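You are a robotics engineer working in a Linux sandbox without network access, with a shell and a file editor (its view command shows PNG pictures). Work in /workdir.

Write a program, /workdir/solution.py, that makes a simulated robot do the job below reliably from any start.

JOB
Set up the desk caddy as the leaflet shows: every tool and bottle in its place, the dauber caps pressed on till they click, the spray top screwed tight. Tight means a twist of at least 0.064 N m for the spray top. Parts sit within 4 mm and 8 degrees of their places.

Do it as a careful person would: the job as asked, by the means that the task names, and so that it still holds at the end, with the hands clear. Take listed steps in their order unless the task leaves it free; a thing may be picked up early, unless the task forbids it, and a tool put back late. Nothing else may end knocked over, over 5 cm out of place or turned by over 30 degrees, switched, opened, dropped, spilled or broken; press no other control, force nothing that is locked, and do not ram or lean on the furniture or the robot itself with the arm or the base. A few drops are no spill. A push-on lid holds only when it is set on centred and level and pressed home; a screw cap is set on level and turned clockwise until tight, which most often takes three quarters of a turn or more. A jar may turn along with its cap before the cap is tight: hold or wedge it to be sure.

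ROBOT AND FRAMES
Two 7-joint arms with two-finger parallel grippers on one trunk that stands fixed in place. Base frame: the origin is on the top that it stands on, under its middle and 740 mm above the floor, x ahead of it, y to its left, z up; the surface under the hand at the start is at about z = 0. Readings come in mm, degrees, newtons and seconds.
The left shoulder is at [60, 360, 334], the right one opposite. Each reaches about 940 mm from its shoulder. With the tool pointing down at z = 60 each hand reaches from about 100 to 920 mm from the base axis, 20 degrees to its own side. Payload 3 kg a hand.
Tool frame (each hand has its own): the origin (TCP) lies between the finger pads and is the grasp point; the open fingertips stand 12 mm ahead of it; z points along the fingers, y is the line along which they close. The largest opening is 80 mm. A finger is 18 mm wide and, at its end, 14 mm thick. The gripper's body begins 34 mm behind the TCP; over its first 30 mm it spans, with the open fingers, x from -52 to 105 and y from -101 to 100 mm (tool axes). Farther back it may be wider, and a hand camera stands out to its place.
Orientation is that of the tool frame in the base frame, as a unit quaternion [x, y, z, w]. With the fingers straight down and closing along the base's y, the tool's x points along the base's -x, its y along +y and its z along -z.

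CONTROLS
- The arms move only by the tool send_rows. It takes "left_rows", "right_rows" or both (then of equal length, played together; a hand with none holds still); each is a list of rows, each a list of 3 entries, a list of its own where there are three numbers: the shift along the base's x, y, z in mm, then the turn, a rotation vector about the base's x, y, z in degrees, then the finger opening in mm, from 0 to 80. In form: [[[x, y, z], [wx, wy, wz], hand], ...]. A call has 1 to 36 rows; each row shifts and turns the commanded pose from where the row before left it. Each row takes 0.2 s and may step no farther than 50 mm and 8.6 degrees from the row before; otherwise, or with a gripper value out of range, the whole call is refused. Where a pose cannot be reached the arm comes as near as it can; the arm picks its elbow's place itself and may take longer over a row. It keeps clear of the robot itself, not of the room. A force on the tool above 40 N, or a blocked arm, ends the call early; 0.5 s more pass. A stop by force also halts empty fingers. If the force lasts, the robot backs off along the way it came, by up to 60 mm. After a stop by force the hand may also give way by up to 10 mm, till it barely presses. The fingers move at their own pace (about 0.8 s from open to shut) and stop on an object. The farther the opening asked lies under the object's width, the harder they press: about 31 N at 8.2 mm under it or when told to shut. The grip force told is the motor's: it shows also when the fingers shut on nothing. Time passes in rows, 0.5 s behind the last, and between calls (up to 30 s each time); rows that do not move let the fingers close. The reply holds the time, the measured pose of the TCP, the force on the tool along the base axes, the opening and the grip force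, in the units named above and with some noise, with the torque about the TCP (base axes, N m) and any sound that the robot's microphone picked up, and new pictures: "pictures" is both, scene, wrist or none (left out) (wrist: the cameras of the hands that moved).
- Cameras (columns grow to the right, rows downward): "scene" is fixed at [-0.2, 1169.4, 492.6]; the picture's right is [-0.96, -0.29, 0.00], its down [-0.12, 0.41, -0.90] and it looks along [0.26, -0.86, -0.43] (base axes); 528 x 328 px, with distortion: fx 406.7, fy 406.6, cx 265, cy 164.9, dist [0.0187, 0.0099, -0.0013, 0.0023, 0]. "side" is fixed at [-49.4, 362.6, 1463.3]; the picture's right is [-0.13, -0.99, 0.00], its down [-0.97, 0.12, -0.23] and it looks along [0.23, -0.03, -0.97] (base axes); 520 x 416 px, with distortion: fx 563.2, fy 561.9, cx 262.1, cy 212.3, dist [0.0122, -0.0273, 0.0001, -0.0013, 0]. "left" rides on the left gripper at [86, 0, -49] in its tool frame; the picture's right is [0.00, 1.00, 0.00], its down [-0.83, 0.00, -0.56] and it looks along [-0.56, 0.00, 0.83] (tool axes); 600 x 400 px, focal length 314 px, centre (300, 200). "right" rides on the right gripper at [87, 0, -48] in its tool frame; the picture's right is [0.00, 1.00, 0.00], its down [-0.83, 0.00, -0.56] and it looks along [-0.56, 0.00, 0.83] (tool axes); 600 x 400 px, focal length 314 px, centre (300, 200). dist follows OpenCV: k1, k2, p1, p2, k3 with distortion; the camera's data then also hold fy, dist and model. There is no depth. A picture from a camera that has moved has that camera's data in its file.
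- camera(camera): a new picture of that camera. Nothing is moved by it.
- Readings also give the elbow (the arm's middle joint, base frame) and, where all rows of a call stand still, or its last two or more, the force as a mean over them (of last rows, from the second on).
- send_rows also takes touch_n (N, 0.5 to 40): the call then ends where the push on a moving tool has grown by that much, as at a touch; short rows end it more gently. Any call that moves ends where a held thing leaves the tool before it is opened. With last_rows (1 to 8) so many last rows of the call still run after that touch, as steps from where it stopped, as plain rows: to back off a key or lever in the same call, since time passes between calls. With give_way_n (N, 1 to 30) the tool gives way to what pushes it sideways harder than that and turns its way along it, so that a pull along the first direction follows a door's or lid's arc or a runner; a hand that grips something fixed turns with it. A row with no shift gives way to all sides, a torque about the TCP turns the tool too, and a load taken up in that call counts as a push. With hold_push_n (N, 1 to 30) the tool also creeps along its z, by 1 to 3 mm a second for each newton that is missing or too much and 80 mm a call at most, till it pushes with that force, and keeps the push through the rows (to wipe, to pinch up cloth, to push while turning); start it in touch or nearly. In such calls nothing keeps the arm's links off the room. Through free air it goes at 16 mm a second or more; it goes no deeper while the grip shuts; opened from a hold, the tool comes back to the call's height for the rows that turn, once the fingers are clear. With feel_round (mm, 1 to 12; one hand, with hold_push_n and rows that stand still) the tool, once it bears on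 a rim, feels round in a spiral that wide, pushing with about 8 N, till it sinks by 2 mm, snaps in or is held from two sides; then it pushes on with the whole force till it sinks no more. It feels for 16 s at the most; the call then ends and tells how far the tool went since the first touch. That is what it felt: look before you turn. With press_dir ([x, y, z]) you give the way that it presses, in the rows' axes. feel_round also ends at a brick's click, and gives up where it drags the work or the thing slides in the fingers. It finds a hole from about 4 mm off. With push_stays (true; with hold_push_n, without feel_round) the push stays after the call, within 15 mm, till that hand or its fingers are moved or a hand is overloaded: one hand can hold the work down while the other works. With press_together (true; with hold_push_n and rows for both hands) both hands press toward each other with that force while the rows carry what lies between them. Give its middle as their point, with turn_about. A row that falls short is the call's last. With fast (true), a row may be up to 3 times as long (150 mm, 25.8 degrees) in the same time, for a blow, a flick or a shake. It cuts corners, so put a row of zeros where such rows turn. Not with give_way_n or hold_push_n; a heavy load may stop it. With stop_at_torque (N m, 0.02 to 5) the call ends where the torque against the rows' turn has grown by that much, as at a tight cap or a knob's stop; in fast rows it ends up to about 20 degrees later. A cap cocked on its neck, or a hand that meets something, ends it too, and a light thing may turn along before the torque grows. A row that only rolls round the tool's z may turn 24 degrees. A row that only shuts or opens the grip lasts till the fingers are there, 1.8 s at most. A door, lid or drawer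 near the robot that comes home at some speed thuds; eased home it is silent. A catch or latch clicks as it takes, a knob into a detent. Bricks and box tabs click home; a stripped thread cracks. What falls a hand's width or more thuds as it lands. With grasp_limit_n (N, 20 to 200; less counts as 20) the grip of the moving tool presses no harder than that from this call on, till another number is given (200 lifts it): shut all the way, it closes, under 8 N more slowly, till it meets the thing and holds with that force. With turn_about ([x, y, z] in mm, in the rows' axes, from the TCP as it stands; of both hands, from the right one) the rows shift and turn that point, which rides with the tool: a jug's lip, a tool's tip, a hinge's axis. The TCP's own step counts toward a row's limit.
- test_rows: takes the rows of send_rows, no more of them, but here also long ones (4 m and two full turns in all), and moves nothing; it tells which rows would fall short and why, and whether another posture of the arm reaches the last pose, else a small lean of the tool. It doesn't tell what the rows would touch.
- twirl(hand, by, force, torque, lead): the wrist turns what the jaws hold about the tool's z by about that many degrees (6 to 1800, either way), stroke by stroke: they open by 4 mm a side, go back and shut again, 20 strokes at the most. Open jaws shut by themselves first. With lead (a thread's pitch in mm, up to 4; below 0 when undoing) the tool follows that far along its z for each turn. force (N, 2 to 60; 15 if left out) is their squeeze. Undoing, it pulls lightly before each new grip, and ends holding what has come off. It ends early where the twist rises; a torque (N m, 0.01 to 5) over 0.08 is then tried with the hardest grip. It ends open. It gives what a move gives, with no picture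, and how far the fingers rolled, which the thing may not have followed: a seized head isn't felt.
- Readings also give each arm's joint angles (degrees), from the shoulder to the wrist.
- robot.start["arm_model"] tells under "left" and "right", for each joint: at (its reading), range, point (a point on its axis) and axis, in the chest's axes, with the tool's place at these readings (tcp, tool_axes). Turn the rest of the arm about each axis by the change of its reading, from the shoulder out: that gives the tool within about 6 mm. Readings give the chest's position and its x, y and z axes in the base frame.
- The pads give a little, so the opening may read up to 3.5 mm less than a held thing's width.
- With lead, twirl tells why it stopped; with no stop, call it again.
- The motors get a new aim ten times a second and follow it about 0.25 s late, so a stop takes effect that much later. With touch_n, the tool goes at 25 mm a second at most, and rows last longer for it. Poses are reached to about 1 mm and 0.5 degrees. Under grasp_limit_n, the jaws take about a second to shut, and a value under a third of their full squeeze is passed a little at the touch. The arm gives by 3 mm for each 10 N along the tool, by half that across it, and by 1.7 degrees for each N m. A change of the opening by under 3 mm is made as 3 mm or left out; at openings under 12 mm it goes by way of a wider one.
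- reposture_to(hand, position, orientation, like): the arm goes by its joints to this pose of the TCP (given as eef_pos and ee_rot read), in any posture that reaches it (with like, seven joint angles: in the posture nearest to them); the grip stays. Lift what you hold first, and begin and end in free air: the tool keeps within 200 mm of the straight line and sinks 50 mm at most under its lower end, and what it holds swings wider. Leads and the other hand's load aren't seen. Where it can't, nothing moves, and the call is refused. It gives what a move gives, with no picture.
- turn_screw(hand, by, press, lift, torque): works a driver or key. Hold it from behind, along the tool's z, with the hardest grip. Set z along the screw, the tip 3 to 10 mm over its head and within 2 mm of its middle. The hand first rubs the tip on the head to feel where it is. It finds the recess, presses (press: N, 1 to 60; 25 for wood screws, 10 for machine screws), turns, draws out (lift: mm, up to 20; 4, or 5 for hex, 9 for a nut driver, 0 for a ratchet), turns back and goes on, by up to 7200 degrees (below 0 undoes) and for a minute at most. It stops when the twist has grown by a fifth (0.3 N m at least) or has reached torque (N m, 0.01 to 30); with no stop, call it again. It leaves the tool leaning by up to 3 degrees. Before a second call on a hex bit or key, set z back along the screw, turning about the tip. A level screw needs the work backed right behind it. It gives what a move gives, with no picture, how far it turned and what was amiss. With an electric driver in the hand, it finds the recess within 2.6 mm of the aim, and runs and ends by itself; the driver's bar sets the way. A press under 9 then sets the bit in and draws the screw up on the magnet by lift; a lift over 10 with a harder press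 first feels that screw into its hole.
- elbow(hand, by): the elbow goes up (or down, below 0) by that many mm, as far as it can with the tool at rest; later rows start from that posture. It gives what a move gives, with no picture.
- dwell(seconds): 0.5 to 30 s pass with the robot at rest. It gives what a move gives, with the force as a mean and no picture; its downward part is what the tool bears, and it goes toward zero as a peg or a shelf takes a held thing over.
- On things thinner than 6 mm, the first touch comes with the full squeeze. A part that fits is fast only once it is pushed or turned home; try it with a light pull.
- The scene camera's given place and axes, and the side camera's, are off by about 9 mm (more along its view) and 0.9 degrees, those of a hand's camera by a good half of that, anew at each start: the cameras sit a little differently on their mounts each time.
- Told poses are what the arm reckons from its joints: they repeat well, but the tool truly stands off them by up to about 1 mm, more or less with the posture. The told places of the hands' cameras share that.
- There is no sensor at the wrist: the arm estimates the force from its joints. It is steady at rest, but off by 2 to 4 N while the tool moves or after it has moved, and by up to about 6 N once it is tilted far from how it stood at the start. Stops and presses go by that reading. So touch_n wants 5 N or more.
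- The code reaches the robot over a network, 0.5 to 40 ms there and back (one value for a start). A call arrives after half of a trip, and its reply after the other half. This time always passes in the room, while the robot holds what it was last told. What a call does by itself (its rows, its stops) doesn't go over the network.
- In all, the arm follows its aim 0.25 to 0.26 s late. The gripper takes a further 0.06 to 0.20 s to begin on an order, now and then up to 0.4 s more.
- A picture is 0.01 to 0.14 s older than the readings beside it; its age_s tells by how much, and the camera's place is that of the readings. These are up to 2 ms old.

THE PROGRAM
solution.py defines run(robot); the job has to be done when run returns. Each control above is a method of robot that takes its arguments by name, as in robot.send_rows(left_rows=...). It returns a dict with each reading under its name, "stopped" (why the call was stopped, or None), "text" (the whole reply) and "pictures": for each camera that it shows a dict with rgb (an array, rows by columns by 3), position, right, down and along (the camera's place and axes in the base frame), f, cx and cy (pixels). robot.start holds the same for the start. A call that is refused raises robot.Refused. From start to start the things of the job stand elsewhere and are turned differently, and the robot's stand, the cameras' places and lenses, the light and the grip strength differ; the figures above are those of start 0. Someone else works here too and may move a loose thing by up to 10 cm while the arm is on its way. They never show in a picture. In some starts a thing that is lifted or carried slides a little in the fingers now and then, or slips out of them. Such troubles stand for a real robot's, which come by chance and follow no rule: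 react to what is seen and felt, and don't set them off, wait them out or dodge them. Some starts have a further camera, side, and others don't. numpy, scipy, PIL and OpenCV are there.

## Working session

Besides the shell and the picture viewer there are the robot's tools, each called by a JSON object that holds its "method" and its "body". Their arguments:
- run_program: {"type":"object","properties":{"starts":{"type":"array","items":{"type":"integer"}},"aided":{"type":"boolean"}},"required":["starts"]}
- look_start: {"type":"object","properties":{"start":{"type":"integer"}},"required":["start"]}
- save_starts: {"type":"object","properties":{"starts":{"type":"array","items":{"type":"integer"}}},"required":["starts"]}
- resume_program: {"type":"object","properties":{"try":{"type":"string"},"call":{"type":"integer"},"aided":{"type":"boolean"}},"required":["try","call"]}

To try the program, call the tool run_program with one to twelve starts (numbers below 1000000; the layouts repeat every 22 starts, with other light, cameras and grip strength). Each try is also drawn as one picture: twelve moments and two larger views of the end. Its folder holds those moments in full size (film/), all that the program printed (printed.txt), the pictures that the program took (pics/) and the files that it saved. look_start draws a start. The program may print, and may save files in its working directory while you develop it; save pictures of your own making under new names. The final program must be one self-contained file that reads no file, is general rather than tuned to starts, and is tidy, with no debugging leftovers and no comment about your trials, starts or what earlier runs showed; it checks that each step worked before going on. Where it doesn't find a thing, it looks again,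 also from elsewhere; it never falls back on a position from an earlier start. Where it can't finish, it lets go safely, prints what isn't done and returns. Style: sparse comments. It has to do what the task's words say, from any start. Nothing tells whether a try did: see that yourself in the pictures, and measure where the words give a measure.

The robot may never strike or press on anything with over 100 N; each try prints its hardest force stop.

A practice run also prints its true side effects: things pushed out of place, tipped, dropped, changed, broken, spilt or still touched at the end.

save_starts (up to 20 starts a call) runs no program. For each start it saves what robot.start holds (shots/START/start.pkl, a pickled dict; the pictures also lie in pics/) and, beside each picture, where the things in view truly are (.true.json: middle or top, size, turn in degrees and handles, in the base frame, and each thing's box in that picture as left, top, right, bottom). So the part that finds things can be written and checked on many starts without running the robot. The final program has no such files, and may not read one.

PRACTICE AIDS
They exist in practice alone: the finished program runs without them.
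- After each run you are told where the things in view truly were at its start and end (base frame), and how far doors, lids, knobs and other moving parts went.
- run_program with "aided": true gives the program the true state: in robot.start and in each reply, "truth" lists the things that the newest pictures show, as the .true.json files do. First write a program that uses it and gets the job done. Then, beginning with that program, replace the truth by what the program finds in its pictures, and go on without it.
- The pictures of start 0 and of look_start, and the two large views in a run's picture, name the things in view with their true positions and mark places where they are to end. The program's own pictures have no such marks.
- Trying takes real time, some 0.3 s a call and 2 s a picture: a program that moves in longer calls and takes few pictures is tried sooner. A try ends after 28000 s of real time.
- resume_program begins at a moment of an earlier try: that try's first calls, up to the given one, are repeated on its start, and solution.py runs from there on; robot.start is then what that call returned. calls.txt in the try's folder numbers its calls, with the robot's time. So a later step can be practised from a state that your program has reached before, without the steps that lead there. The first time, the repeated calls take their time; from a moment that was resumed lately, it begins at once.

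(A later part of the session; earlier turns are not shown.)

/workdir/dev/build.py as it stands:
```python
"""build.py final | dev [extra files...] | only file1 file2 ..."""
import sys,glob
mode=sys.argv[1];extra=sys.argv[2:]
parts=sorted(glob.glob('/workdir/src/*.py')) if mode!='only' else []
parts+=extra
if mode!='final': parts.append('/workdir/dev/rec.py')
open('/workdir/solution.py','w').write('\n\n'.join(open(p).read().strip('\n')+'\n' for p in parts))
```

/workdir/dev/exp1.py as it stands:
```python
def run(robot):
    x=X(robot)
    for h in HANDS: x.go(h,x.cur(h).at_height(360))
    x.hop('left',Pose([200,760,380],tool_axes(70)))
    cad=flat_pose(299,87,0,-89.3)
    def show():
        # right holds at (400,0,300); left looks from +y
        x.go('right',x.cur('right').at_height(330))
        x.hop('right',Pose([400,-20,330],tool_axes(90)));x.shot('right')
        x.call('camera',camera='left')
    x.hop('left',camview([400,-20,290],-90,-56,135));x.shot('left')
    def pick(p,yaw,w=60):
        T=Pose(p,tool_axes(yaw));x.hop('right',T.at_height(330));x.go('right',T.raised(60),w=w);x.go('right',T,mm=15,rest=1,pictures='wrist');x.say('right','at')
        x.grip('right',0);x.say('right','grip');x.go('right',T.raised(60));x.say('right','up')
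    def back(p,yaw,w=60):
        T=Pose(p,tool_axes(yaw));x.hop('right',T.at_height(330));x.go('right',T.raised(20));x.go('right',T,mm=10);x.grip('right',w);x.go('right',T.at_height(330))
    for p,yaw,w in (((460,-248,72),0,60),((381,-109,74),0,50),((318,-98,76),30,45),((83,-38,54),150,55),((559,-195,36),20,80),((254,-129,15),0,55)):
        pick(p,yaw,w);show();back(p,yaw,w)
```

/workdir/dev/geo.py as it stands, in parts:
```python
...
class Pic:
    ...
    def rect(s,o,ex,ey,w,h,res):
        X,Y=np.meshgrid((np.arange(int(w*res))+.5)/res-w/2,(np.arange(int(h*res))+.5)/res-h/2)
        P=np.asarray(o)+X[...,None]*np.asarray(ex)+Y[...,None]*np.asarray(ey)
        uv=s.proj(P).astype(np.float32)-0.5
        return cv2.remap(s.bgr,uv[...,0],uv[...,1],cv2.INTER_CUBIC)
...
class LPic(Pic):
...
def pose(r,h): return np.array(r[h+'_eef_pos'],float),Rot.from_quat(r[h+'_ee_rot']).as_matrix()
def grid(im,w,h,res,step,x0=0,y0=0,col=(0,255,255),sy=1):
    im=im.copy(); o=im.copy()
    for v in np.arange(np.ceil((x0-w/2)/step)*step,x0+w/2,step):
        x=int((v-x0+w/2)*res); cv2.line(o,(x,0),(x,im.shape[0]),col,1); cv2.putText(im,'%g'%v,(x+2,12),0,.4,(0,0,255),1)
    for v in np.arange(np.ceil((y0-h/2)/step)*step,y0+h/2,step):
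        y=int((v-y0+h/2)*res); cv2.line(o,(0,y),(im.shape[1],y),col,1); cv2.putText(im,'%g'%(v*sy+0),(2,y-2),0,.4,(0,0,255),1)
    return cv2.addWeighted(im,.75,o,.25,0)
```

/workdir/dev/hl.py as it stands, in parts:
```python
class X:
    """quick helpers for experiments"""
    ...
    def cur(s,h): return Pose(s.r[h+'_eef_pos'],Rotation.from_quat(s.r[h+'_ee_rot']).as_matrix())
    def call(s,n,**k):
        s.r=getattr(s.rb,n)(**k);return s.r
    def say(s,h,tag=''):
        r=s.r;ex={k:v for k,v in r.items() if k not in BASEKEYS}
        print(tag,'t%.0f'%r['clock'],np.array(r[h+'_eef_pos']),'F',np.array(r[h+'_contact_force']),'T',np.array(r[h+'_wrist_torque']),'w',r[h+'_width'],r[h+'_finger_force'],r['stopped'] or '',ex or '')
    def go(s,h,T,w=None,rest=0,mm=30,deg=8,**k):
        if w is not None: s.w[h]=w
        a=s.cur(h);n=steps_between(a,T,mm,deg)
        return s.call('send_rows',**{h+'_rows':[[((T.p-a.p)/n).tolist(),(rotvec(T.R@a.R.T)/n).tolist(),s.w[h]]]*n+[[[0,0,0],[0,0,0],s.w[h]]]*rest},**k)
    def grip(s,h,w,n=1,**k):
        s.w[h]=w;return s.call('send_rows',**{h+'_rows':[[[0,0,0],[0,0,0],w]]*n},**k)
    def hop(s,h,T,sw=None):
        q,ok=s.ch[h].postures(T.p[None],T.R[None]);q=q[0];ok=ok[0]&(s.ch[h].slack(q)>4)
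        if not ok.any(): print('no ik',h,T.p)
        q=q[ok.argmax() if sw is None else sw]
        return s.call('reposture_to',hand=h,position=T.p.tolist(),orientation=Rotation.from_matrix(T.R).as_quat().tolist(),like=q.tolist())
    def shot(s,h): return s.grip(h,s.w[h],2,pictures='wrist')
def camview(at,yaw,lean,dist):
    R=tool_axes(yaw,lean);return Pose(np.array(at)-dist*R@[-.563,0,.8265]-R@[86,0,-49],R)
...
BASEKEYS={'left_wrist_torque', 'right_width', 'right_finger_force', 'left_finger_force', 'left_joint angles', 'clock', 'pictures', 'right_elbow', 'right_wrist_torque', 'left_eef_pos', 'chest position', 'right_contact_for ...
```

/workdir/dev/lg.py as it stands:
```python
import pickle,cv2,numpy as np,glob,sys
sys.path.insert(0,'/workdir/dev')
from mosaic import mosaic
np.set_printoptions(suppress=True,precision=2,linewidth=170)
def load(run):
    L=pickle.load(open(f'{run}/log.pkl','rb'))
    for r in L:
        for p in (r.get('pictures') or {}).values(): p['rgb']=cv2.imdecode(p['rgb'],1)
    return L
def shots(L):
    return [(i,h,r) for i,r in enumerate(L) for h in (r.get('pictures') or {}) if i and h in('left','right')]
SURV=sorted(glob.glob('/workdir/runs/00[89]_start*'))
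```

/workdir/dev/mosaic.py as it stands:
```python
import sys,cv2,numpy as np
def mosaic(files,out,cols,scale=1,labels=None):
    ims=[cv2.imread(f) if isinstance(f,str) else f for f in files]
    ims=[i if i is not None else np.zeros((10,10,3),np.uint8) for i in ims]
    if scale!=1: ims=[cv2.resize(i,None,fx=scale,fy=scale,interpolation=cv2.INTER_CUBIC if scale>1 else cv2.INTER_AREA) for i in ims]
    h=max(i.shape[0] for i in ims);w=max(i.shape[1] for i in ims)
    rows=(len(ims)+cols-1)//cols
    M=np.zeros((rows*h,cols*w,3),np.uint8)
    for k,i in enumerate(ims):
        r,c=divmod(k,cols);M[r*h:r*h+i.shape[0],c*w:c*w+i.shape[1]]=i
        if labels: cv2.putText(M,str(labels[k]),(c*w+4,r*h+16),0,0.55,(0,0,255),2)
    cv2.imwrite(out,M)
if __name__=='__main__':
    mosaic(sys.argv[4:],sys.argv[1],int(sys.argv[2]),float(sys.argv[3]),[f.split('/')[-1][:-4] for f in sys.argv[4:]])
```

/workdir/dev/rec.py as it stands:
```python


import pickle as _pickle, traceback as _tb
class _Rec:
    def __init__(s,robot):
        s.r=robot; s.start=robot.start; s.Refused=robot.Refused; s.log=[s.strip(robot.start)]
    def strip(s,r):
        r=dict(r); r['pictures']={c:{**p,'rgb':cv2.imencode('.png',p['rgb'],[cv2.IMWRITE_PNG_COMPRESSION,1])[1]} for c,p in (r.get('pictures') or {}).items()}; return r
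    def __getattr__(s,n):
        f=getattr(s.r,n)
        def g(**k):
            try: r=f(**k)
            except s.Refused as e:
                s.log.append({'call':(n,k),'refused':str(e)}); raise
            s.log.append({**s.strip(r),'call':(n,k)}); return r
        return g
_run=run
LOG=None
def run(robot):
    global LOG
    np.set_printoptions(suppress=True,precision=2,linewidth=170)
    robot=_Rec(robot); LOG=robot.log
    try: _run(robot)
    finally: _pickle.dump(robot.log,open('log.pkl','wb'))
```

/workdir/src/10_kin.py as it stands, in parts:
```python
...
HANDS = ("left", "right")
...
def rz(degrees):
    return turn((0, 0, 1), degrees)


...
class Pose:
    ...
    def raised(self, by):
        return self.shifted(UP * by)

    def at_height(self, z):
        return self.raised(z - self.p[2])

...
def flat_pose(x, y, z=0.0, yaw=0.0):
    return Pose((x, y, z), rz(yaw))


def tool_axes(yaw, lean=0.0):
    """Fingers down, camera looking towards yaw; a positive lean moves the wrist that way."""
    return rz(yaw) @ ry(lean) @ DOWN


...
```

{"method": "run_program", "body": {"starts": [56], "aided": true}}

```text
start 56: the program crashed; ended at 19 s after 12 calls; force stops 0; side effects: caddy black is still touched; picture: runs/011_start56/film.png
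truly, at the start (base frame, mm): desk caddy middle [299.0, 87.0, 15.0], turned -89.0 degrees; spotted cup middle [433.0, 180.0, 39.0], turned -72.0 degrees; dome brush middle [559.0, -195.0, 28.0], turned 40.0 degrees; caddy divider middle [466.0, -48.0, 44.0], turned -109.0 degrees; pocket ruler middle [320.0, 372.0, 16.0], turned -165.0 degrees; paper creaser middle [403.0, 404.0, 17.0], turned -165.0 degrees; black dauber middle [460.0, -248.0, 39.0], turned -45.0 degrees; teal dauber middle [112.0, -99.0, 39.0], turned 107.0 degrees; pink dauber middle [205.0, -235.0, 39.0], turned 154.0 degrees; spritz bottle middle [381.0, -109.0, 40.0], turned -45.0 degrees; mini mister middle [318.0, -98.0, 41.0], turned 46.0 degrees; stamp scrubber middle [83.0, -38.0, 31.0], turned 33.0 degrees; mop brush middle [279.0, 354.0, 20.0], turned -165.0 degrees; glue pen middle [361.0, 397.0, 20.0], turned -165.0 degrees; detail brush middle [449.0, 408.0, 19.0], turned -165.0 degrees; dauber cap middle [122.0, -167.0, 10.0], turned 93.0 degrees
truly, at the end (base frame, mm): desk caddy middle [299.0, 87.0, 15.0], turned -89.0 degrees; spotted cup middle [433.0, 180.0, 39.0], turned -72.0 degrees; dome brush middle [559.0, -195.0, 28.0], turned 40.0 degrees; caddy divider middle [466.0, -48.0, 44.0], turned -109.0 degrees; pocket ruler middle [320.0, 372.0, 16.0], turned -165.0 degrees; paper creaser middle [403.0, 404.0, 17.0], turned -165.0 degrees; black dauber middle [460.0, -249.0, 298.0], turned -45.0 degrees; teal dauber middle [112.0, -99.0, 39.0], turned 107.0 degrees; pink dauber middle [205.0, -235.0, 39.0], turned 154.0 degrees; spritz bottle middle [381.0, -109.0, 40.0], turned -45.0 degrees; mini mister middle [318.0, -98.0, 41.0], turned 46.0 degrees; stamp scrubber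 middle [83.0, -38.0, 31.0], turned 33.0 degrees; mop brush middle [279.0, 354.0, 20.0], turned -165.0 degrees; glue pen middle [361.0, 397.0, 20.0], turned -165.0 degrees; detail brush middle [449.0, 408.0, 19.0], turned -165.0 degrees; dauber cap middle [122.0, -167.0, 10.0], turned 93.0 degrees
at t15 [ 460.4 -247.3   72.6] F [-0.5 -0.4  1.3] T [ 0.03 -0.08 -0.04] w 60.0 0.1  {"right joints allow a turn about the tool's z of": [150.0, -270.0]}
grip t17 [ 460.4 -247.2   72.6] F [-0.4 -0.3  1.4] T [ 0.05 -0.07 -0.03] w 32.6 31.2  {'left_mean force': [0.31, -0.75, 2.18], 'right_mean force': [-0.52, -0.34, 1.37], "right joints allow a turn about the tool's z of": [150.0, -270.0]}
up t18 [ 459.8 -248.3  131.5] F [ 0.3  0.7 -2.4] T [-0.08  0.02  0.01] w 32.6 30.9  {"right joints allow a turn about the tool's z of": [100.0, -220.0]}
Traceback (most recent call last):
  File "solution.py", line 249, in run
    try: _run(robot)
         ~~~~^^^^^^^
  File "solution.py", line 226, in run
    pick(p,yaw,w);show();back(p,yaw,w)
                  ~~~~^^
  File "solution.py", line 217, in show
    x.hop('right',Pose([400,-20,330],tool_axes(90)));x.shot('right')
    ~~~~~^^^^^^^^^^^^^^^^^^^^^^^^^^^^^^^^^^^^^^^^^^^
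  File "solution.py", line 201, in hop
    return s.call('reposture_to',hand=h,position=T.p.tolist(),orientation=Rotation.from_matrix(T.R).as_quat().tolist(),like=q.tolist())
           ~~~~~~^^^^^^^^^^^^^^^^^^^^^^^^^^^^^^^^^^^^^^^^^^^^^^^^^^^^^^^^^^^^^^^^^^^^^^^^^^^^^^^^^^^^^^^^^^^^^^^^^^^^^^^^^^^^^^^^^^^^^^
  File "solution.py", line 187, in call
    s.r=getattr(s.rb,n)(**k);return s.r
        ~~~~~~~~~~~~~~~^^^^^
  File "solution.py", line 238, in g
    try: r=f(**k)
           ~^^^^^
Refused: it found no way there; nothing moved
```

```bash
cd /workdir && python - <<'E'
s=open('dev/exp1.py').read()
s=s.replace("x.hop('right',Pose([400,-20,330],tool_axes(90)));x.shot('right')","x.hop('right',Pose([400,-150,330],tool_axes(90)));x.go('right',Pose([400,-20,330],tool_axes(90)));x.shot('right');x.say('right','show')")
s=s.replace("x.call('camera',camera='left')","x.call('camera',camera='left');x.go('right',Pose([400,-150,330],tool_axes(90)))")
s=s.replace("camview([400,-20,290],-90,-56,135)","camview([400,-20,290],-90,-56,200)")
open('dev/exp1.py','w').write(s)
s=open('dev/hl.py').read()
s=s.replace("if k not in BASEKEYS}","if k not in BASEKEYS and 'allow a turn' not in k and 'mean force' not in k}")
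open('dev/hl.py','w').write(s)
E
python dev/build.py only src/10_kin.py dev/hl.py dev/exp1.py
```

```text
(no output)
```

{"method": "run_program", "body": {"starts": [56], "aided": true}}

```text
start 56: the program crashed; ended at 26 s after 15 calls; force stops 0; side effects: caddy black is still touched; picture: runs/012_start56/film.png
truly, at the start (base frame, mm): desk caddy middle [299.0, 87.0, 15.0], turned -89.0 degrees; spotted cup middle [433.0, 180.0, 39.0], turned -72.0 degrees; dome brush middle [559.0, -195.0, 28.0], turned 40.0 degrees; caddy divider middle [466.0, -48.0, 44.0], turned -109.0 degrees; pocket ruler middle [320.0, 372.0, 16.0], turned -165.0 degrees; paper creaser middle [403.0, 404.0, 17.0], turned -165.0 degrees; black dauber middle [460.0, -248.0, 39.0], turned -45.0 degrees; teal dauber middle [112.0, -99.0, 39.0], turned 107.0 degrees; pink dauber middle [205.0, -235.0, 39.0], turned 154.0 degrees; spritz bottle middle [381.0, -109.0, 40.0], turned -45.0 degrees; mini mister middle [318.0, -98.0, 41.0], turned 46.0 degrees; stamp scrubber middle [83.0, -38.0, 31.0], turned 33.0 degrees; mop brush middle [279.0, 354.0, 20.0], turned -165.0 degrees; glue pen middle [361.0, 397.0, 20.0], turned -165.0 degrees; detail brush middle [449.0, 408.0, 19.0], turned -165.0 degrees; dauber cap middle [122.0, -167.0, 10.0], turned 93.0 degrees
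truly, at the end (base frame, mm): desk caddy middle [299.0, 87.0, 15.0], turned -89.0 degrees; spotted cup middle [433.0, 180.0, 39.0], turned -72.0 degrees; dome brush middle [559.0, -195.0, 28.0], turned 40.0 degrees; caddy divider middle [466.0, -48.0, 44.0], turned -109.0 degrees; pocket ruler middle [320.0, 372.0, 16.0], turned -165.0 degrees; paper creaser middle [403.0, 404.0, 17.0], turned -165.0 degrees; black dauber middle [400.0, -20.0, 297.0], turned 45.0 degrees; teal dauber middle [112.0, -99.0, 39.0], turned 107.0 degrees; pink dauber middle [205.0, -235.0, 39.0], turned 154.0 degrees; spritz bottle middle [381.0, -109.0, 40.0], turned -45.0 degrees; mini mister middle [318.0, -98.0, 41.0], turned 46.0 degrees; stamp scrubber middle [83.0, -38.0, 31.0], turned 33.0 degrees; mop brush middle [279.0, 354.0, 20.0], turned -165.0 degrees; glue pen middle [361.0, 397.0, 20.0], turned -165.0 degrees; detail brush middle [449.0, 408.0, 19.0], turned -165.0 degrees; dauber cap middle [122.0, -167.0, 10.0], turned 93.0 degrees
at t16 [ 460.4 -247.8   72.1] F [-0.4 -0.1  0.8] T [-0.06 -0.2   0.11] w 60.0 0.1  
grip t18 [ 460.4 -247.7   72. ] F [-0.3  0.1  1. ] T [-0.04 -0.19  0.11] w 32.6 31.2  
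up t19 [ 459.  -248.4  132.5] F [ 1.6  0.5 -2.4] T [-0.05  0.16 -0.05] w 32.6 31.0  
show t26 [399.9 -19.8 330.4] F [-0.1 -0.9 -1.5] T [ 0.02 -0.1   0.03] w 32.6 30.8  
Traceback (most recent call last):
  File "solution.py", line 249, in run
    try: _run(robot)
         ~~~~^^^^^^^
  File "solution.py", line 226, in run
    pick(p,yaw,w);show();back(p,yaw,w)
                  ~~~~^^
  File "solution.py", line 218, in show
    x.call('camera',camera='left');x.go('right',Pose([400,-150,330],tool_axes(90)))
                                   ~~~~^^^^^^^^^^^^^^^^^^^^^^^^^^^^^^^^^^^^^^^^^^^^
  File "solution.py", line 193, in go
    a=s.cur(h);n=steps_between(a,T,mm,deg)
  File "solution.py", line 185, in cur
    def cur(s,h): return Pose(s.r[h+'_eef_pos'],Rotation.from_quat(s.r[h+'_ee_rot']).as_matrix())
                              ~~~^^^^^^^^^^^^^^
KeyError: 'right_eef_pos'
```

```bash
cd /workdir && python - <<'E'
s=open('dev/hl.py').read()
s=s.replace("s.r=getattr(s.rb,n)(**k);return s.r","r=getattr(s.rb,n)(**k)\n        if 'clock' in r: s.r=r\n        return r")
open('dev/hl.py','w').write(s)
E
python dev/build.py only src/10_kin.py dev/hl.py dev/exp1.py
```

```text
(no output)
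```

{"method": "run_program", "body": {"starts": [56], "aided": true}}

```text
start 56: the program ran to its end; ended at 172 s after 101 calls; force stops 1, the hardest at 40 N; side effects: none; picture: runs/013_start56/film.png
truly, at the start (base frame, mm): desk caddy middle [299.0, 87.0, 15.0], turned -89.0 degrees; spotted cup middle [433.0, 180.0, 39.0], turned -72.0 degrees; dome brush middle [559.0, -195.0, 28.0], turned 40.0 degrees; caddy divider middle [466.0, -48.0, 44.0], turned -109.0 degrees; pocket ruler middle [320.0, 372.0, 16.0], turned -165.0 degrees; paper creaser middle [403.0, 404.0, 17.0], turned -165.0 degrees; black dauber middle [460.0, -248.0, 39.0], turned -45.0 degrees; teal dauber middle [112.0, -99.0, 39.0], turned 107.0 degrees; pink dauber middle [205.0, -235.0, 39.0], turned 154.0 degrees; spritz bottle middle [381.0, -109.0, 40.0], turned -45.0 degrees; mini mister middle [318.0, -98.0, 41.0], turned 46.0 degrees; stamp scrubber middle [83.0, -38.0, 31.0], turned 33.0 degrees; mop brush middle [279.0, 354.0, 20.0], turned -165.0 degrees; glue pen middle [361.0, 397.0, 20.0], turned -165.0 degrees; detail brush middle [449.0, 408.0, 19.0], turned -165.0 degrees; dauber cap middle [122.0, -167.0, 10.0], turned 93.0 degrees
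truly, at the end (base frame, mm): desk caddy middle [299.0, 87.0, 15.0], turned -89.0 degrees; spotted cup middle [433.0, 180.0, 39.0], turned -72.0 degrees; dome brush middle [509.0, -163.0, 28.0], turned 40.0 degrees; caddy divider middle [466.0, -48.0, 44.0], turned -109.0 degrees; pocket ruler middle [320.0, 372.0, 16.0], turned -165.0 degrees; paper creaser middle [403.0, 404.0, 17.0], turned -165.0 degrees; black dauber middle [460.0, -249.0, 39.0], turned -45.0 degrees; teal dauber middle [112.0, -99.0, 39.0], turned 111.0 degrees; pink dauber middle [205.0, -235.0, 39.0], turned 154.0 degrees; spritz bottle middle [380.0, -109.0, 40.0], turned -45.0 degrees; mini mister middle [319.0, -98.0, 41.0], turned 45.0 degrees; stamp scrubber middle [40.0, -48.0, 16.0], turned -60.0 degrees; mop brush middle [279.0, 354.0, 20.0], turned -165.0 degrees; glue pen middle [361.0, 397.0, 20.0], turned -165.0 degrees; detail brush middle [449.0, 408.0, 19.0], turned -165.0 degrees; dauber cap middle [122.0, -167.0, 10.0], turned 93.0 degrees
59.3 -248.   132.3] F [ 0.4 -0.3 -1. ] T [ 0.06  0.02 -0.01] w 32.6 31.0  
show t25 [399.2 -19.9 330.1] F [ 0.4 -2.3 -1.9] T [ 0.21 -0.05 -0.03] w 32.6 30.6  
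at t41 [ 381.1 -109.4   74.7] F [-0.3  0.7 -0.2] T [-0.04 -0.06 -0.03] w 49.6 0.0  
grip t43 [ 381.  -109.4   74.8] F [ 0.   1.4 -0.2] T [-0.12 -0.05 -0.01] w 28.0 31.2  
up t44 [ 381.1 -109.5  133.7] F [ 1.2 -0.5 -2.9] T [0.08 0.11 0.06] w 15.4 31.0  
show t51 [400.  -19.8 330.2] F [-0.2 -0.8 -2.2] T [-0.01 -0.03 -0.02] w 15.4 30.6  
at t67 [317.5 -97.9  76.3] F [ 0.4  0.  -0.4] T [-0.06  0.08  0.05] w 45.4 0.2  {'stops so far': '1, the hardest at 40 N'}
grip t69 [317.5 -97.9  76.4] F [ 0.4  0.  -0.4] T [-0.05  0.08  0.06] w 21.8 31.1  {'stops so far': '1, the hardest at 40 N'}
up t70 [317.9 -98.1 136.4] F [ 0.2  0.3 -0.8] T [ 0.   -0.18  0.02] w 21.8 31.1  {'stops so far': '1, the hardest at 40 N'}
show t77 [399.6 -19.8 329.2] F [ 1.2 -1.1 -0.8] T [ 0.09  0.15 -0.04] w 21.8 30.6  {'stops so far': '1, the hardest at 40 N'}
at t94 [ 83.  -38.4  54.2] F [-0.4  0.   0.3] T [-0.08 -0.12  0.  ] w 54.8 0.0  {'stops so far': '1, the hardest at 40 N'}
grip t95 [ 83.1 -38.4  54.3] F [-0.6  0.   0.4] T [-0.07 -0.12  0.  ] w 31.1 31.2  {'stops so far': '1, the hardest at 40 N'}
up t96 [ 83.1 -37.9 114.8] F [ 1.3  0.7 -1.9] T [-0.08  0.07 -0.04] w 31.1 31.5  {'stops so far': '1, the hardest at 40 N'}
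show t103 [398.3 -19.8 329.5] F [-0.4 -1.3 -1.3] T [ 0.03 -0.01 -0.18] w 0.0 24.0  {'stops so far': '1, the hardest at 40 N'}
at t120 [ 558.8 -195.5   35.7] F [0.5 0.8 0.3] T [-0.1  -0.03 -0.06] w 79.6 0.1  {'stops so far': '1, the hardest at 40 N'}
grip t121 [ 558.8 -195.6   35.7] F [0.5 0.7 0.1] T [-0.08 -0.03 -0.06] w 0.0 24.3  {'stops so far': '1, the hardest at 40 N'}
up t122 [ 558.9 -194.9   96.4] F [ 0.1  0.2 -2.3] T [-0.1  -0.04  0.03] w 0.0 23.9  {'stops so far': '1, the hardest at 40 N'}
show t129 [400.  -19.8 330.4] F [-0.1 -0.7 -0.5] T [0.04 0.   0.07] w 0.0 23.8  {'stops so far': '1, the hardest at 40 N'}
at t146 [ 254.5 -129.2   15. ] F [0.2 0.3 0.4] T [-0.08 -0.09  0.08] w 55.0 0.0  {'stops so far': '1, the hardest at 40 N'}
grip t148 [ 254.5 -129.2   15. ] F [0.3 0.4 0.6] T [-0.09 -0.08  0.08] w 31.0 30.9  {'stops so far': '1, the hardest at 40 N'}
up t149 [ 253.9 -128.3   75.4] F [ 0.   0.  -1.1] T [-0.12  0.02  0.03] w 31.0 30.9  {'stops so far': '1, the hardest at 40 N'}
show t158 [399.9 -20.6 329.8] F [-0.3 -1.3 -1. ] T [ 0.09 -0.11 -0.05] w 31.0 30.7  {'stops so far': '1, the hardest at 40 N'}
```

```bash
cd /workdir && cat > /tmp/o.py <<'E'
import sys; sys.path.insert(0,'/workdir/dev')
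from lg import *
L=load('runs/013_start56')
S=[(i,h,r['pictures'][h]['rgb'][...,::-1]) for i,h,r in shots(L)][1:]
ims=[im[100:400,150:450] if h=='right' else im[40:340,150:450] for i,h,im in S]
mosaic(ims,'view/a.png',6,1.05,[f'{i}{h}' for i,h,_ in S])
for i,r in enumerate(L):
    if r.get('stopped') or 'sound' in r.get('text','') or 'heard' in r.get('text',''): print(i,r['call'][0],r['stopped'],[l for l in r['text'].split('\n') if 'sound' in l or 'heard' in l], r.get('right_eef_pos'))
    for t in r.get('truth') or []:
        if t['name'] in('dome brush',): print(i,t['centre'],end='; ')
E
python /tmp/o.py
```

```text
0 [559.0, -195.0, 28.0]; 1 [559.0, -195.0, 28.0]; 2 [559.0, -195.0, 28.0]; 3 [559.0, -195.0, 28.0]; 4 [559.0, -195.0, 28.0]; 5 [559.0, -195.0, 28.0]; 6 [559.0, -195.0, 28.0]; 7 [559.0, -195.0, 28.0]; 8 [559.0, -195.0, 28.0]; 9 [559.0, -195.0, 28.0]; 10 [559.0, -195.0, 28.0]; 11 [559.0, -195.0, 28.0]; 12 [559.0, -195.0, 28.0]; 13 [559.0, -195.0, 28.0]; 14 [559.0, -195.0, 28.0]; 15 [559.0, -195.0, 28.0]; 16 [559.0, -195.0, 28.0]; 17 [559.0, -195.0, 28.0]; 18 [559.0, -195.0, 28.0]; 19 [559.0, -195.0, 28.0]; 20 [559.0, -195.0, 28.0]; 21 [559.0, -195.0, 28.0]; 22 [559.0, -195.0, 28.0]; 23 [559.0, -195.0, 28.0]; 24 [559.0, -195.0, 28.0]; 25 [559.0, -195.0, 28.0]; 26 [559.0, -195.0, 28.0]; 27 [559.0, -195.0, 28.0]; 28 [559.0, -195.0, 28.0]; 29 [559.0, -195.0, 28.0]; 30 [559.0, -195.0, 28.0]; 31 [559.0, -195.0, 28.0]; 32 [559.0, -195.0, 28.0]; 33 [559.0, -195.0, 28.0]; 34 [559.0, -195.0, 28.0]; 35 send_rows stopped in row 2 (right hand): the force on the tool passed its limit at 40 N (the readings are from after the stop); the commanded pose is now the measured one [] [380.5, -108.5, 79.2]
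35 [559.0, -195.0, 28.0]; 36 [559.0, -195.0, 28.0]; 37 [559.0, -195.0, 28.0]; 38 [559.0, -195.0, 28.0]; 39 [559.0, -195.0, 28.0]; 40 [559.0, -195.0, 28.0]; 41 [559.0, -195.0, 28.0]; 42 [559.0, -195.0, 28.0]; 43 [559.0, -195.0, 28.0]; 44 [559.0, -195.0, 28.0]; 45 [559.0, -195.0, 28.0]; 46 [559.0, -195.0, 28.0]; 47 [559.0, -195.0, 28.0]; 48 [559.0, -195.0, 28.0]; 49 [559.0, -195.0, 28.0]; 50 [559.0, -195.0, 28.0]; 51 [559.0, -195.0, 28.0]; 52 [559.0, -195.0, 28.0]; 53 [559.0, -195.0, 28.0]; 54 [559.0, -195.0, 28.0]; 55 [559.0, -195.0, 28.0]; 56 [559.0, -195.0, 28.0]; 57 [559.0, -195.0, 28.0]; 58 [559.0, -195.0, 28.0]; 59 [559.0, -195.0, 28.0]; 60 reposture_to stopped (right hand): the held thing left the tool; the commanded pose is now the measured one ['heard: thud'] [129.9, -33.5, 330.7]
60 [559.0, -195.0, 28.0]; 61 [559.0, -195.0, 28.0]; 62 [559.0, -195.0, 28.0]; 63 [559.0, -195.0, 28.0]; 64 [559.0, -195.0, 28.0]; 65 [559.0, -195.0, 28.0]; 66 [559.0, -195.0, 28.0]; 67 [559.0, -195.0, 28.0]; 68 [559.0, -195.0, 28.0]; 69 [559.0, -195.0, 28.0]; 70 [559.0, -195.0, 28.0]; 71 [534.0, -179.0, 28.0]; 72 [509.0, -163.0, 28.0]; 73 [509.0, -163.0, 28.0]; 74 [509.0, -163.0, 28.0]; 75 [509.0, -163.0, 28.0]; 76 [509.0, -163.0, 28.0]; 77 [509.0, -163.0, 28.0]; 78 [509.0, -163.0, 28.0]; 79 [509.0, -163.0, 28.0]; 80 [509.0, -163.0, 28.0]; 81 [509.0, -163.0, 28.0]; 82 [509.0, -163.0, 28.0]; 83 [509.0, -163.0, 28.0]; 84 [509.0, -163.0, 28.0]; 85 [509.0, -163.0, 28.0]; 86 [509.0, -163.0, 28.0]; 87 [509.0, -163.0, 28.0]; 88 [509.0, -163.0, 28.0]; 89 [509.0, -163.0, 28.0]; 90 [509.0, -163.0, 28.0]; 91 [509.0, -163.0, 28.0]; 92 [509.0, -163.0, 28.0]; 93 [509.0, -163.0, 28.0]; 94 [509.0, -163.0, 28.0]; 95 [509.0, -163.0, 28.0]; 96 [509.0, -163.0, 28.0]; 97 [509.0, -163.0, 28.0]; 98 [509.0, -163.0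, 28.0]; 99 [509.0, -163.0, 28.0]; 100 [509.0, -163.0, 28.0]; 101 [509.0, -163.0, 28.0]; 
```

View /workdir/view/a.png

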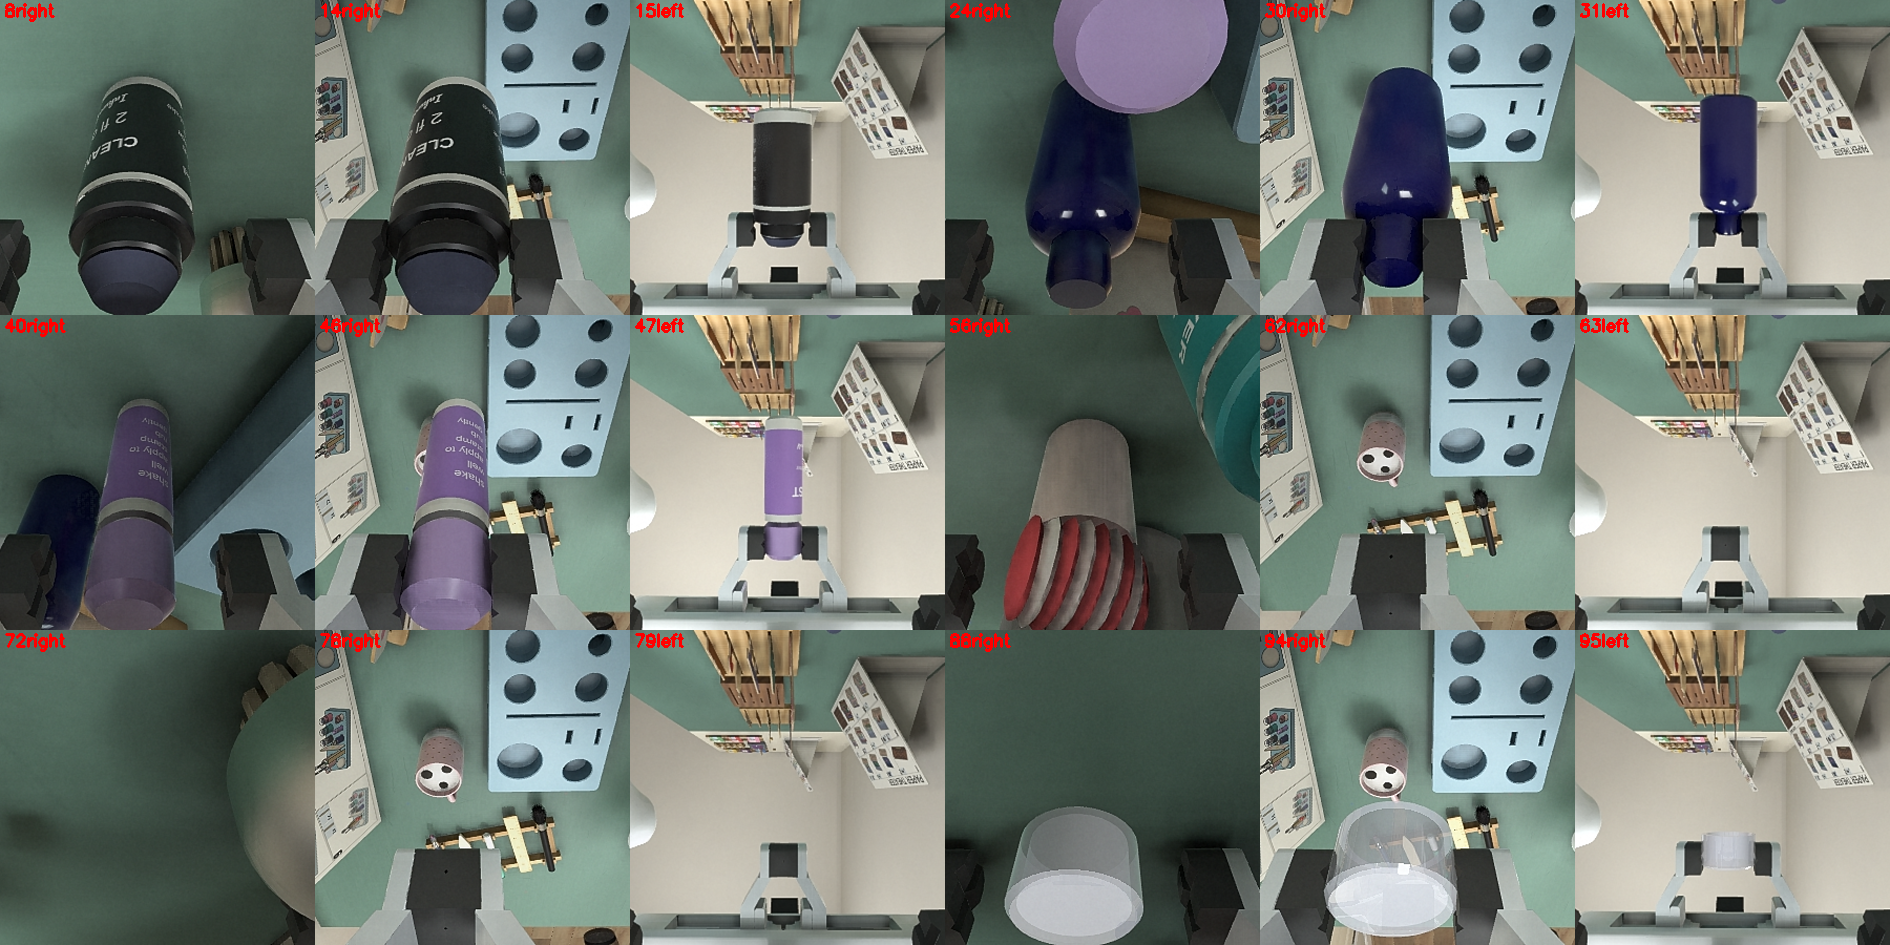

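```bash
cd /workdir && cat > /tmp/o.py <<'E'
import sys; sys.path.insert(0,'/workdir/dev')
from lg import *
L=load('runs/013_start56')
for i in list(range(56,64))+[70,71,72]:
    r=L[i]
    if 'clock' not in r: continue
    t=[t for t in r['truth'] if t['name']=='stamp scrubber'][0]
    print(i,r['call'][0],r['clock'],r['right_eef_pos'],r['right_width'],r['right_finger_force'],t['centre'],t['tilt'],r.get('heard'))
print([k for k in L[60] if k not in L[0]])
print([k for k in L[60]['truth'][0]], len(L[60]['truth']))
def side(i,j,w=40,z=(-15,95),res=5):
    from geo import LPic,pose,grid
    p=LPic(L[i]['pictures']['left']);c,R=pose(L[j],'right')
    im=p.rect(c+[0,0,-(z[0]+z[1])/2],[1,0,0],[0,0,-1],2*w,z[1]-z[0],res)
    return grid(im,2*w,z[1]-z[0],res,10,0,(z[0]+z[1])/2)
mosaic([side(15,14),side(31,30),side(47,46),side(95,94)],'view/a.png',4)
E
python /tmp/o.py
```

```text
56 send_rows 93.7 [83.0, -38.4, 54.2] 54.8 0.0 [83.0, -38.0, 31.0] 0 None
57 send_rows 94.8 [83.1, -38.4, 54.3] 31.1 31.2 [83.0, -38.0, 31.0] 0 None
58 send_rows 95.7 [83.1, -37.9, 114.8] 31.1 31.5 [83.0, -38.0, 92.0] 1 None
59 send_rows 98.0 [83.1, -38.5, 329.7] 31.1 31.1 [83.0, -38.0, 306.0] 1 None
60 reposture_to 99.2 [129.9, -33.5, 330.7] 0.0 24.5 [43.0, -62.0, 17.0] 88 thud
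61 send_rows 101.7 [399.5, -19.8, 330.3] 0.0 23.9 [40.0, -48.0, 16.0] 89 None
62 send_rows 102.6 [398.3, -19.8, 329.5] 0.0 24.0 [40.0, -48.0, 16.0] 89 None
70 reposture_to 115.8 [559.0, -195.6, 329.6] 54.6 0.1 [40.0, -48.0, 16.0] 89 None
71 send_rows 118.0 [559.1, -194.2, 96.7] 79.6 0.0 [40.0, -48.0, 16.0] 89 None
72 send_rows 119.7 [558.8, -195.5, 35.7] 79.6 0.1 [40.0, -48.0, 16.0] 89 None
['heard', 'stops so far', 'stopped (right hand)', 'call']
['name', 'centre', 'size', 'yaw', 'tilt', 'foot_top_z'] 16
```

View /workdir/view/a.png

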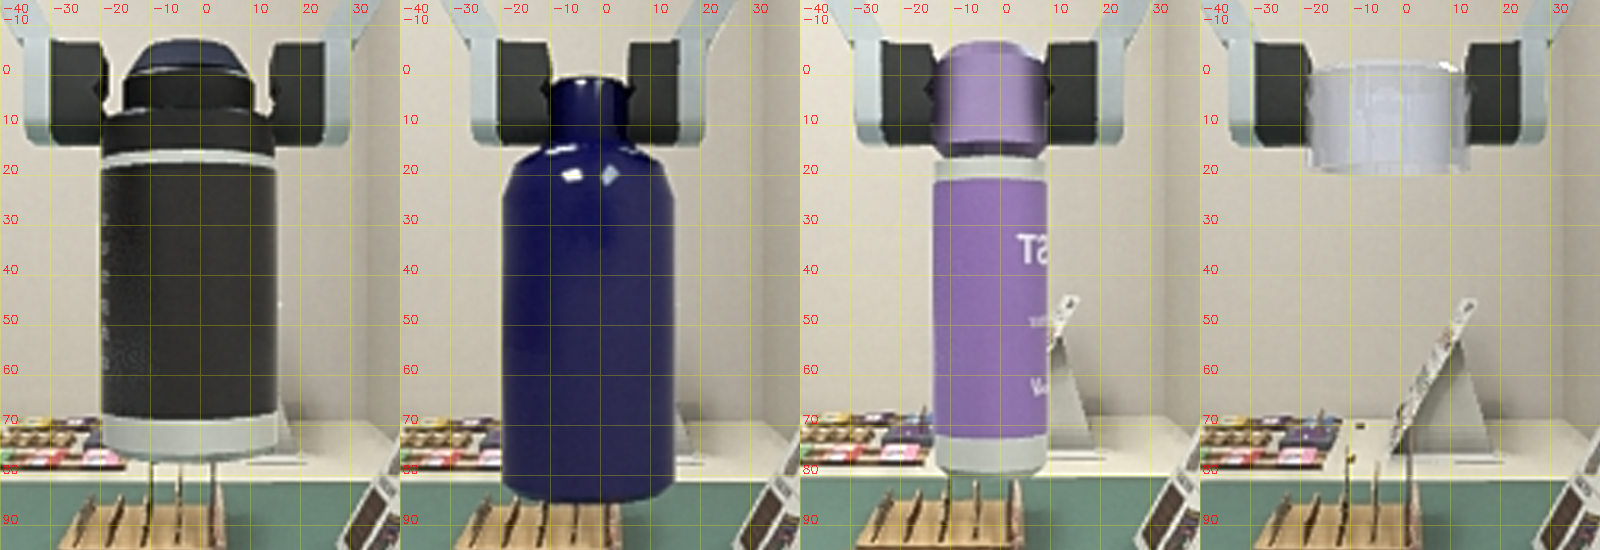

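```bash
cd /workdir && cat >> dev/hl.py <<'E'
def tru(x,name): return [t for t in x.r['truth'] if t['name']==name][0]
def ts(x,name):
    t=tru(x,name);print('   truth',name,t['centre'],t['yaw'],t['tilt'],t['foot_top_z'])
E
cat > dev/exp2.py <<'E'
def run(robot):
    x=X(robot);h='right'
    for k in HANDS: x.go(k,x.cur(k).at_height(360))
    x.hop('left',Pose([200,760,380],tool_axes(70)))
    cad=flat_pose(299,87,0,-89)
    def pick(T,w=60,lim=200,hop=True,up=200):
        if hop: x.go(h,x.cur(h).at_height(330));x.hop(h,T.at_height(330))
        x.go(h,T.raised(60),w=w);x.go(h,T,mm=15,rest=1,pictures='wrist')
        x.grip(h,0,grasp_limit_n=lim);x.say(h,'grip');x.go(h,T.raised(30),mm=10);x.go(h,T.at_height(up),pictures='wrist');x.say(h,'up')
    def put(T,depth,w=50,up=200,over=3):
        x.go(h,T.at_height(up));x.go(h,T.raised(depth+8),rest=2,pictures='wrist');x.go(h,T.raised(-over),mm=5,touch_n=10);x.say(h,'put')
        x.grip(h,w);x.go(h,T.at_height(up),pictures='wrist')
    pick(Pose([466,-48,74],tool_axes(-109+180)),30)
    put(Pose(cad([-20,-.7,74]),tool_axes(1)),26,30,over=8);ts(x,'caddy divider')
    pick(Pose([460,-248,58],tool_axes(60)),55)
    put(Pose(cad([16,41.8,62]),tool_axes(91)),26,48);ts(x,'black dauber')
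    pick(Pose([254,-129,15],tool_axes(60)),55,lim=20)
    T=Pose(cad([16,41.8,4+64+15]),tool_axes(91))
    x.go(h,T.at_height(200));x.go(h,T.raised(25),rest=2,pictures='wrist');x.go(h,T.raised(-3),mm=3,touch_n=6,pictures='wrist');x.say(h,'cap touch')
    x.grip(h,48);x.go(h,T.raised(40),pictures='wrist');x.grip(h,0,grasp_limit_n=200)
    x.go(h,T.raised(10),mm=3,touch_n=6);x.say(h,'tip touch')
    for f in (8,12,16,20,25,30):
        x.grip(h,0,6,hold_push_n=f);x.say(h,'press %d'%f)
    x.go(h,T.at_height(200),w=50,pictures='wrist')
    pick(Pose([381,-109,56],tool_axes(0)),55)
    put(Pose(cad([16,-40,60]),tool_axes(91)),26,48);ts(x,'spritz bottle')
    # spray top: small end towards heading 63; wrist leans that way
    pick(Pose([337,-184,13],tool_axes(63,45)),45)
    x.go(h,x.cur(h).at_height(330))
    x.hop('left',camview([400,-20,320],-90,-56,200));x.shot('left')
    R=rz(90)@tool_axes(90,-45)
    x.hop(h,Pose([400,-150,330],tool_axes(0,-45)));x.go(h,Pose([400,-20,330],tool_axes(0,-45)));x.shot(h);x.call('camera',camera='left')
E
python dev/build.py only src/10_kin.py dev/hl.py dev/exp2.py
```

```text
(no output)
```

{"method": "run_program", "body": {"starts": [56], "aided": true}}

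```text
start 56: the program ran to its end; ended at 124 s after 74 calls; force stops 1, the hardest at 69 N; side effects: none; picture: runs/014_start56/film.png
truly, at the start (base frame, mm): desk caddy middle [299.0, 87.0, 15.0], turned -89.0 degrees; spotted cup middle [433.0, 180.0, 39.0], turned -72.0 degrees; dome brush middle [559.0, -195.0, 28.0], turned 40.0 degrees; caddy divider middle [466.0, -48.0, 44.0], turned -109.0 degrees; pocket ruler middle [320.0, 372.0, 16.0], turned -165.0 degrees; paper creaser middle [403.0, 404.0, 17.0], turned -165.0 degrees; black dauber middle [460.0, -248.0, 39.0], turned -45.0 degrees; teal dauber middle [112.0, -99.0, 39.0], turned 107.0 degrees; pink dauber middle [205.0, -235.0, 39.0], turned 154.0 degrees; spritz bottle middle [381.0, -109.0, 40.0], turned -45.0 degrees; mini mister middle [318.0, -98.0, 41.0], turned 46.0 degrees; stamp scrubber middle [83.0, -38.0, 31.0], turned 33.0 degrees; mop brush middle [279.0, 354.0, 20.0], turned -165.0 degrees; glue pen middle [361.0, 397.0, 20.0], turned -165.0 degrees; detail brush middle [449.0, 408.0, 19.0], turned -165.0 degrees; dauber cap middle [122.0, -167.0, 10.0], turned 93.0 degrees
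truly, at the end (base frame, mm): desk caddy middle [299.0, 87.0, 15.0], turned -89.0 degrees; spotted cup middle [433.0, 180.0, 39.0], turned -72.0 degrees; dome brush middle [559.0, -195.0, 28.0], turned 40.0 degrees; caddy divider middle [299.0, 108.0, 46.0], turned -179.0 degrees; pocket ruler middle [320.0, 372.0, 16.0], turned -165.0 degrees; paper creaser middle [403.0, 404.0, 17.0], turned -165.0 degrees; black dauber middle [341.0, 72.0, 45.0], turned -14.0 degrees; teal dauber middle [112.0, -99.0, 39.0], turned 107.0 degrees; pink dauber middle [205.0, -235.0, 39.0], turned 154.0 degrees; spritz bottle middle [260.0, 71.0, 46.0], turned 46.0 degrees; mini mister middle [367.0, -125.0, 11.0], turned -70.0 degrees; stamp scrubber middle [83.0, -38.0, 31.0], turned 33.0 degrees; mop brush middle [279.0, 354.0, 20.0], turned -165.0 degrees; glue pen middle [361.0, 397.0, 20.0], turned -165.0 degrees; detail brush middle [449.0, 408.0, 19.0], turned -165.0 degrees; dauber cap middle [122.0, -167.0, 10.0], turned 93.0 degrees
  truth black dauber [341.0, 72.0, 45.0] -14.0 0 [6.0, 84.0]
grip t56 [ 253.5 -129.4   15. ] F [1.1 0.  1.2] T [0.02 0.16 0.01] w 31.2 18.1  
up t58 [ 254.9 -128.9  200.8] F [ 0.8  0.8 -1.1] T [-0.11  0.02  0.1 ] w 31.2 18.2  
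cap touch t64 [341.2  72.2  92.7] F [ 0.3 -0.2  0.6] T [-0.07  0.08  0.09] w 31.1 18.5 stopped in row 8 (right hand): the force on the tool changed by as much as was asked; the commanded pose now lies on the row's line, as far along as the tool got {'stopped in row 8 (right hand)': "the force on the tool changed by as much as was asked; the commanded pose now lies on the row's line, as far along as the tool got"}
tip touch t70 [340.9  71.2 102.8] F [-0.8  0.2  1.5] T [-0.08 -0.19 -0.07] w 0.0 24.4 stopped in row 9 (right hand): the force on the tool changed by as much as was asked; the commanded pose now lies on the row's line, as far along as the tool got {'stopped in row 9 (right hand)': "the force on the tool changed by as much as was asked; the commanded pose now lies on the row's line, as far along as the tool got"}
press 8 t72 [341.   71.5 102.5] F [-1.  -0.6  9. ] T [-0.04 -0.12 -0.05] w 0.0 23.8  
press 12 t73 [341.7  72.3 102.5] F [-2.4 -2.7 12.3] T [ 0.01 -0.14 -0.03] w 0.0 24.6  
press 16 t75 [341.5  72.2 102.4] F [-2.3 -2.9 14.4] T [ 0.03 -0.15 -0.03] w 0.0 24.1  
press 20 t77 [341.8  72.5 102.1] F [-3.3 -4.9 21. ] T [-0.03 -0.12 -0.03] w 0.0 24.0  
press 25 t78 [342.   72.  101.2] F [-3.6 -5.9 24. ] T [-0.09  0.    0.04] w 0.0 24.1  {'heard': 'snap'}
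press 30 t80 [342.4  72.4 101.1] F [-4.9 -7.8 30.8] T [-0.18  0.03  0.06] w 0.0 24.2  
grip t90 [ 381.4 -108.8   56.2] F [-0.2  0.   0.6] T [-0.11 -0.03  0.05] w 33.2 31.1  
up t93 [ 381.5 -109.4  199.1] F [-0.7  0.2 -2. ] T [ 0.06 -0.2   0.03] w 33.1 30.7  
put t100 [259.8  70.9  65. ] F [-0.5  0.5  1.8] T [ 0.03 -0.04  0.05] w 33.1 31.7 stopped in row 8 (right hand): the force on the tool changed by as much as was asked; the commanded pose now lies on the row's line, as far along as the tool got {'stopped in row 8 (right hand)': "the force on the tool changed by as much as was asked; the commanded pose now lies on the row's line, as far along as the tool got"}
   truth spritz bottle [260.0, 71.0, 46.0] 46.0 0 [6.0, 85.0]
grip t110 [ 338.2 -182.4   37.2] F [ 0.9 -0.9 10.4] T [-0.08  0.04  0.04] w 0.0 23.6  {'stops so far': '1, the hardest at 69 N'}
up t113 [ 336.5 -183.6  199.6] F [ 0.7  0.7 -1.5] T [-0.27  0.16  0.01] w 0.0 24.0  {'stops so far': '1, the hardest at 69 N'}
```

```bash
cd /workdir && head -c 1500 runs/014_start56/printed.txt; tail -22 runs/014_start56/calls.txt | cut -c1-150; cat > /tmp/o.py <<'E'
import sys; sys.path.insert(0,'/workdir/dev')
from lg import *
L=load('runs/014_start56')
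S=[(i,h,r['pictures'][h]['rgb'][...,::-1]) for i,h,r in shots(L)]
S=[s for k,s in enumerate(S) if k in (1,2,3,6,10,11,12,13)]
mosaic([s[2] for s in S],'view/a.png',4,.8,[f'{i}{h}' for i,h,_ in S])
E
python /tmp/o.py
```

```text
grip t13 [466.2 -48.4  74.4] F [ 0.8 -0.5  1. ] T [-0.13  0.07  0.01] w 2.8 31.1  
up t15 [465.7 -48.5 200.3] F [ 0.1 -0.1 -1.5] T [ 0.   -0.13 -0.02] w 3.0 31.0  
put t22 [298.5 107.2  76.4] F [ 0.1 -0.3 -0.1] T [-0.14 -0.11  0.03] w 3.0 31.6 stopped in row 9 (right hand): the force on the tool changed by as much as was asked; the commanded pose now lies on the row's line, as far along as the tool got {'stopped in row 9 (right hand)': "the force on the tool changed by as much as was asked; the commanded pose now lies on the row's line, as far along as the tool got"}
   truth caddy divider [298.0, 107.0, 46.0] -179.0 0 [6.0, 86.0]
grip t34 [ 460.1 -247.8   58.2] F [-0.7 -0.6  0.8] T [ 0.02 -0.11  0.03] w 33.7 31.0  
up t37 [ 459.2 -248.6  201.1] F [-1.5  1.  -1.6] T [-0.16 -0.15  0.07] w 33.7 30.8  
put t44 [341.2  72.2  64. ] F [0.3 0.5 1.3] T [-0.19  0.02  0.1 ] w 33.7 30.9 stopped in row 8 (right hand): the force on the tool changed by as much as was asked; the commanded pose now lies on the row's line, as far along as the tool got {'stopped in row 8 (right hand)': "the force on the tool changed by as much as was asked; the commanded pose now lies on the row's line, as far along as the tool got"}
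   truth black dauber [341.0, 72.0, 45.0] -14.0 0 [6.0, 84.0]
grip t56 [ 253.5 -129.4   15. ] F [1.1 0.  1.2] T [0.02 0.16 0.01] w 31.2 18.1  
up t58 [ 254.9 -128.9  200.8] F [ 0.8  0.8 -1.1] T [-0.11  0.02  0.1 ] w 31.2 18.2  
cap touch t64 [341.2  72.2  92.7] F [ 0.3 -0.2  0.6] 53 90.2 s send_rows
54 91.3 s send_rows
55 92.6 s send_rows
56 95.6 s send_rows
57 97.3 s send_rows
58 99.6 s send_rows
59 100.8 s send_rows
60 102.3 s send_rows
61 103.8 s send_rows
62 105.5 s reposture_to
63 107.8 s send_rows
64 109.2 s send_rows
65 110.3 s send_rows
66 111.0 s send_rows
67 112.7 s send_rows
68 114.3 s send_rows
69 118.0 s reposture_to
70 118.9 s send_rows
71 121.8 s reposture_to
72 123.4 s send_rows
73 124.3 s send_rows
74 124.3 s camera
```

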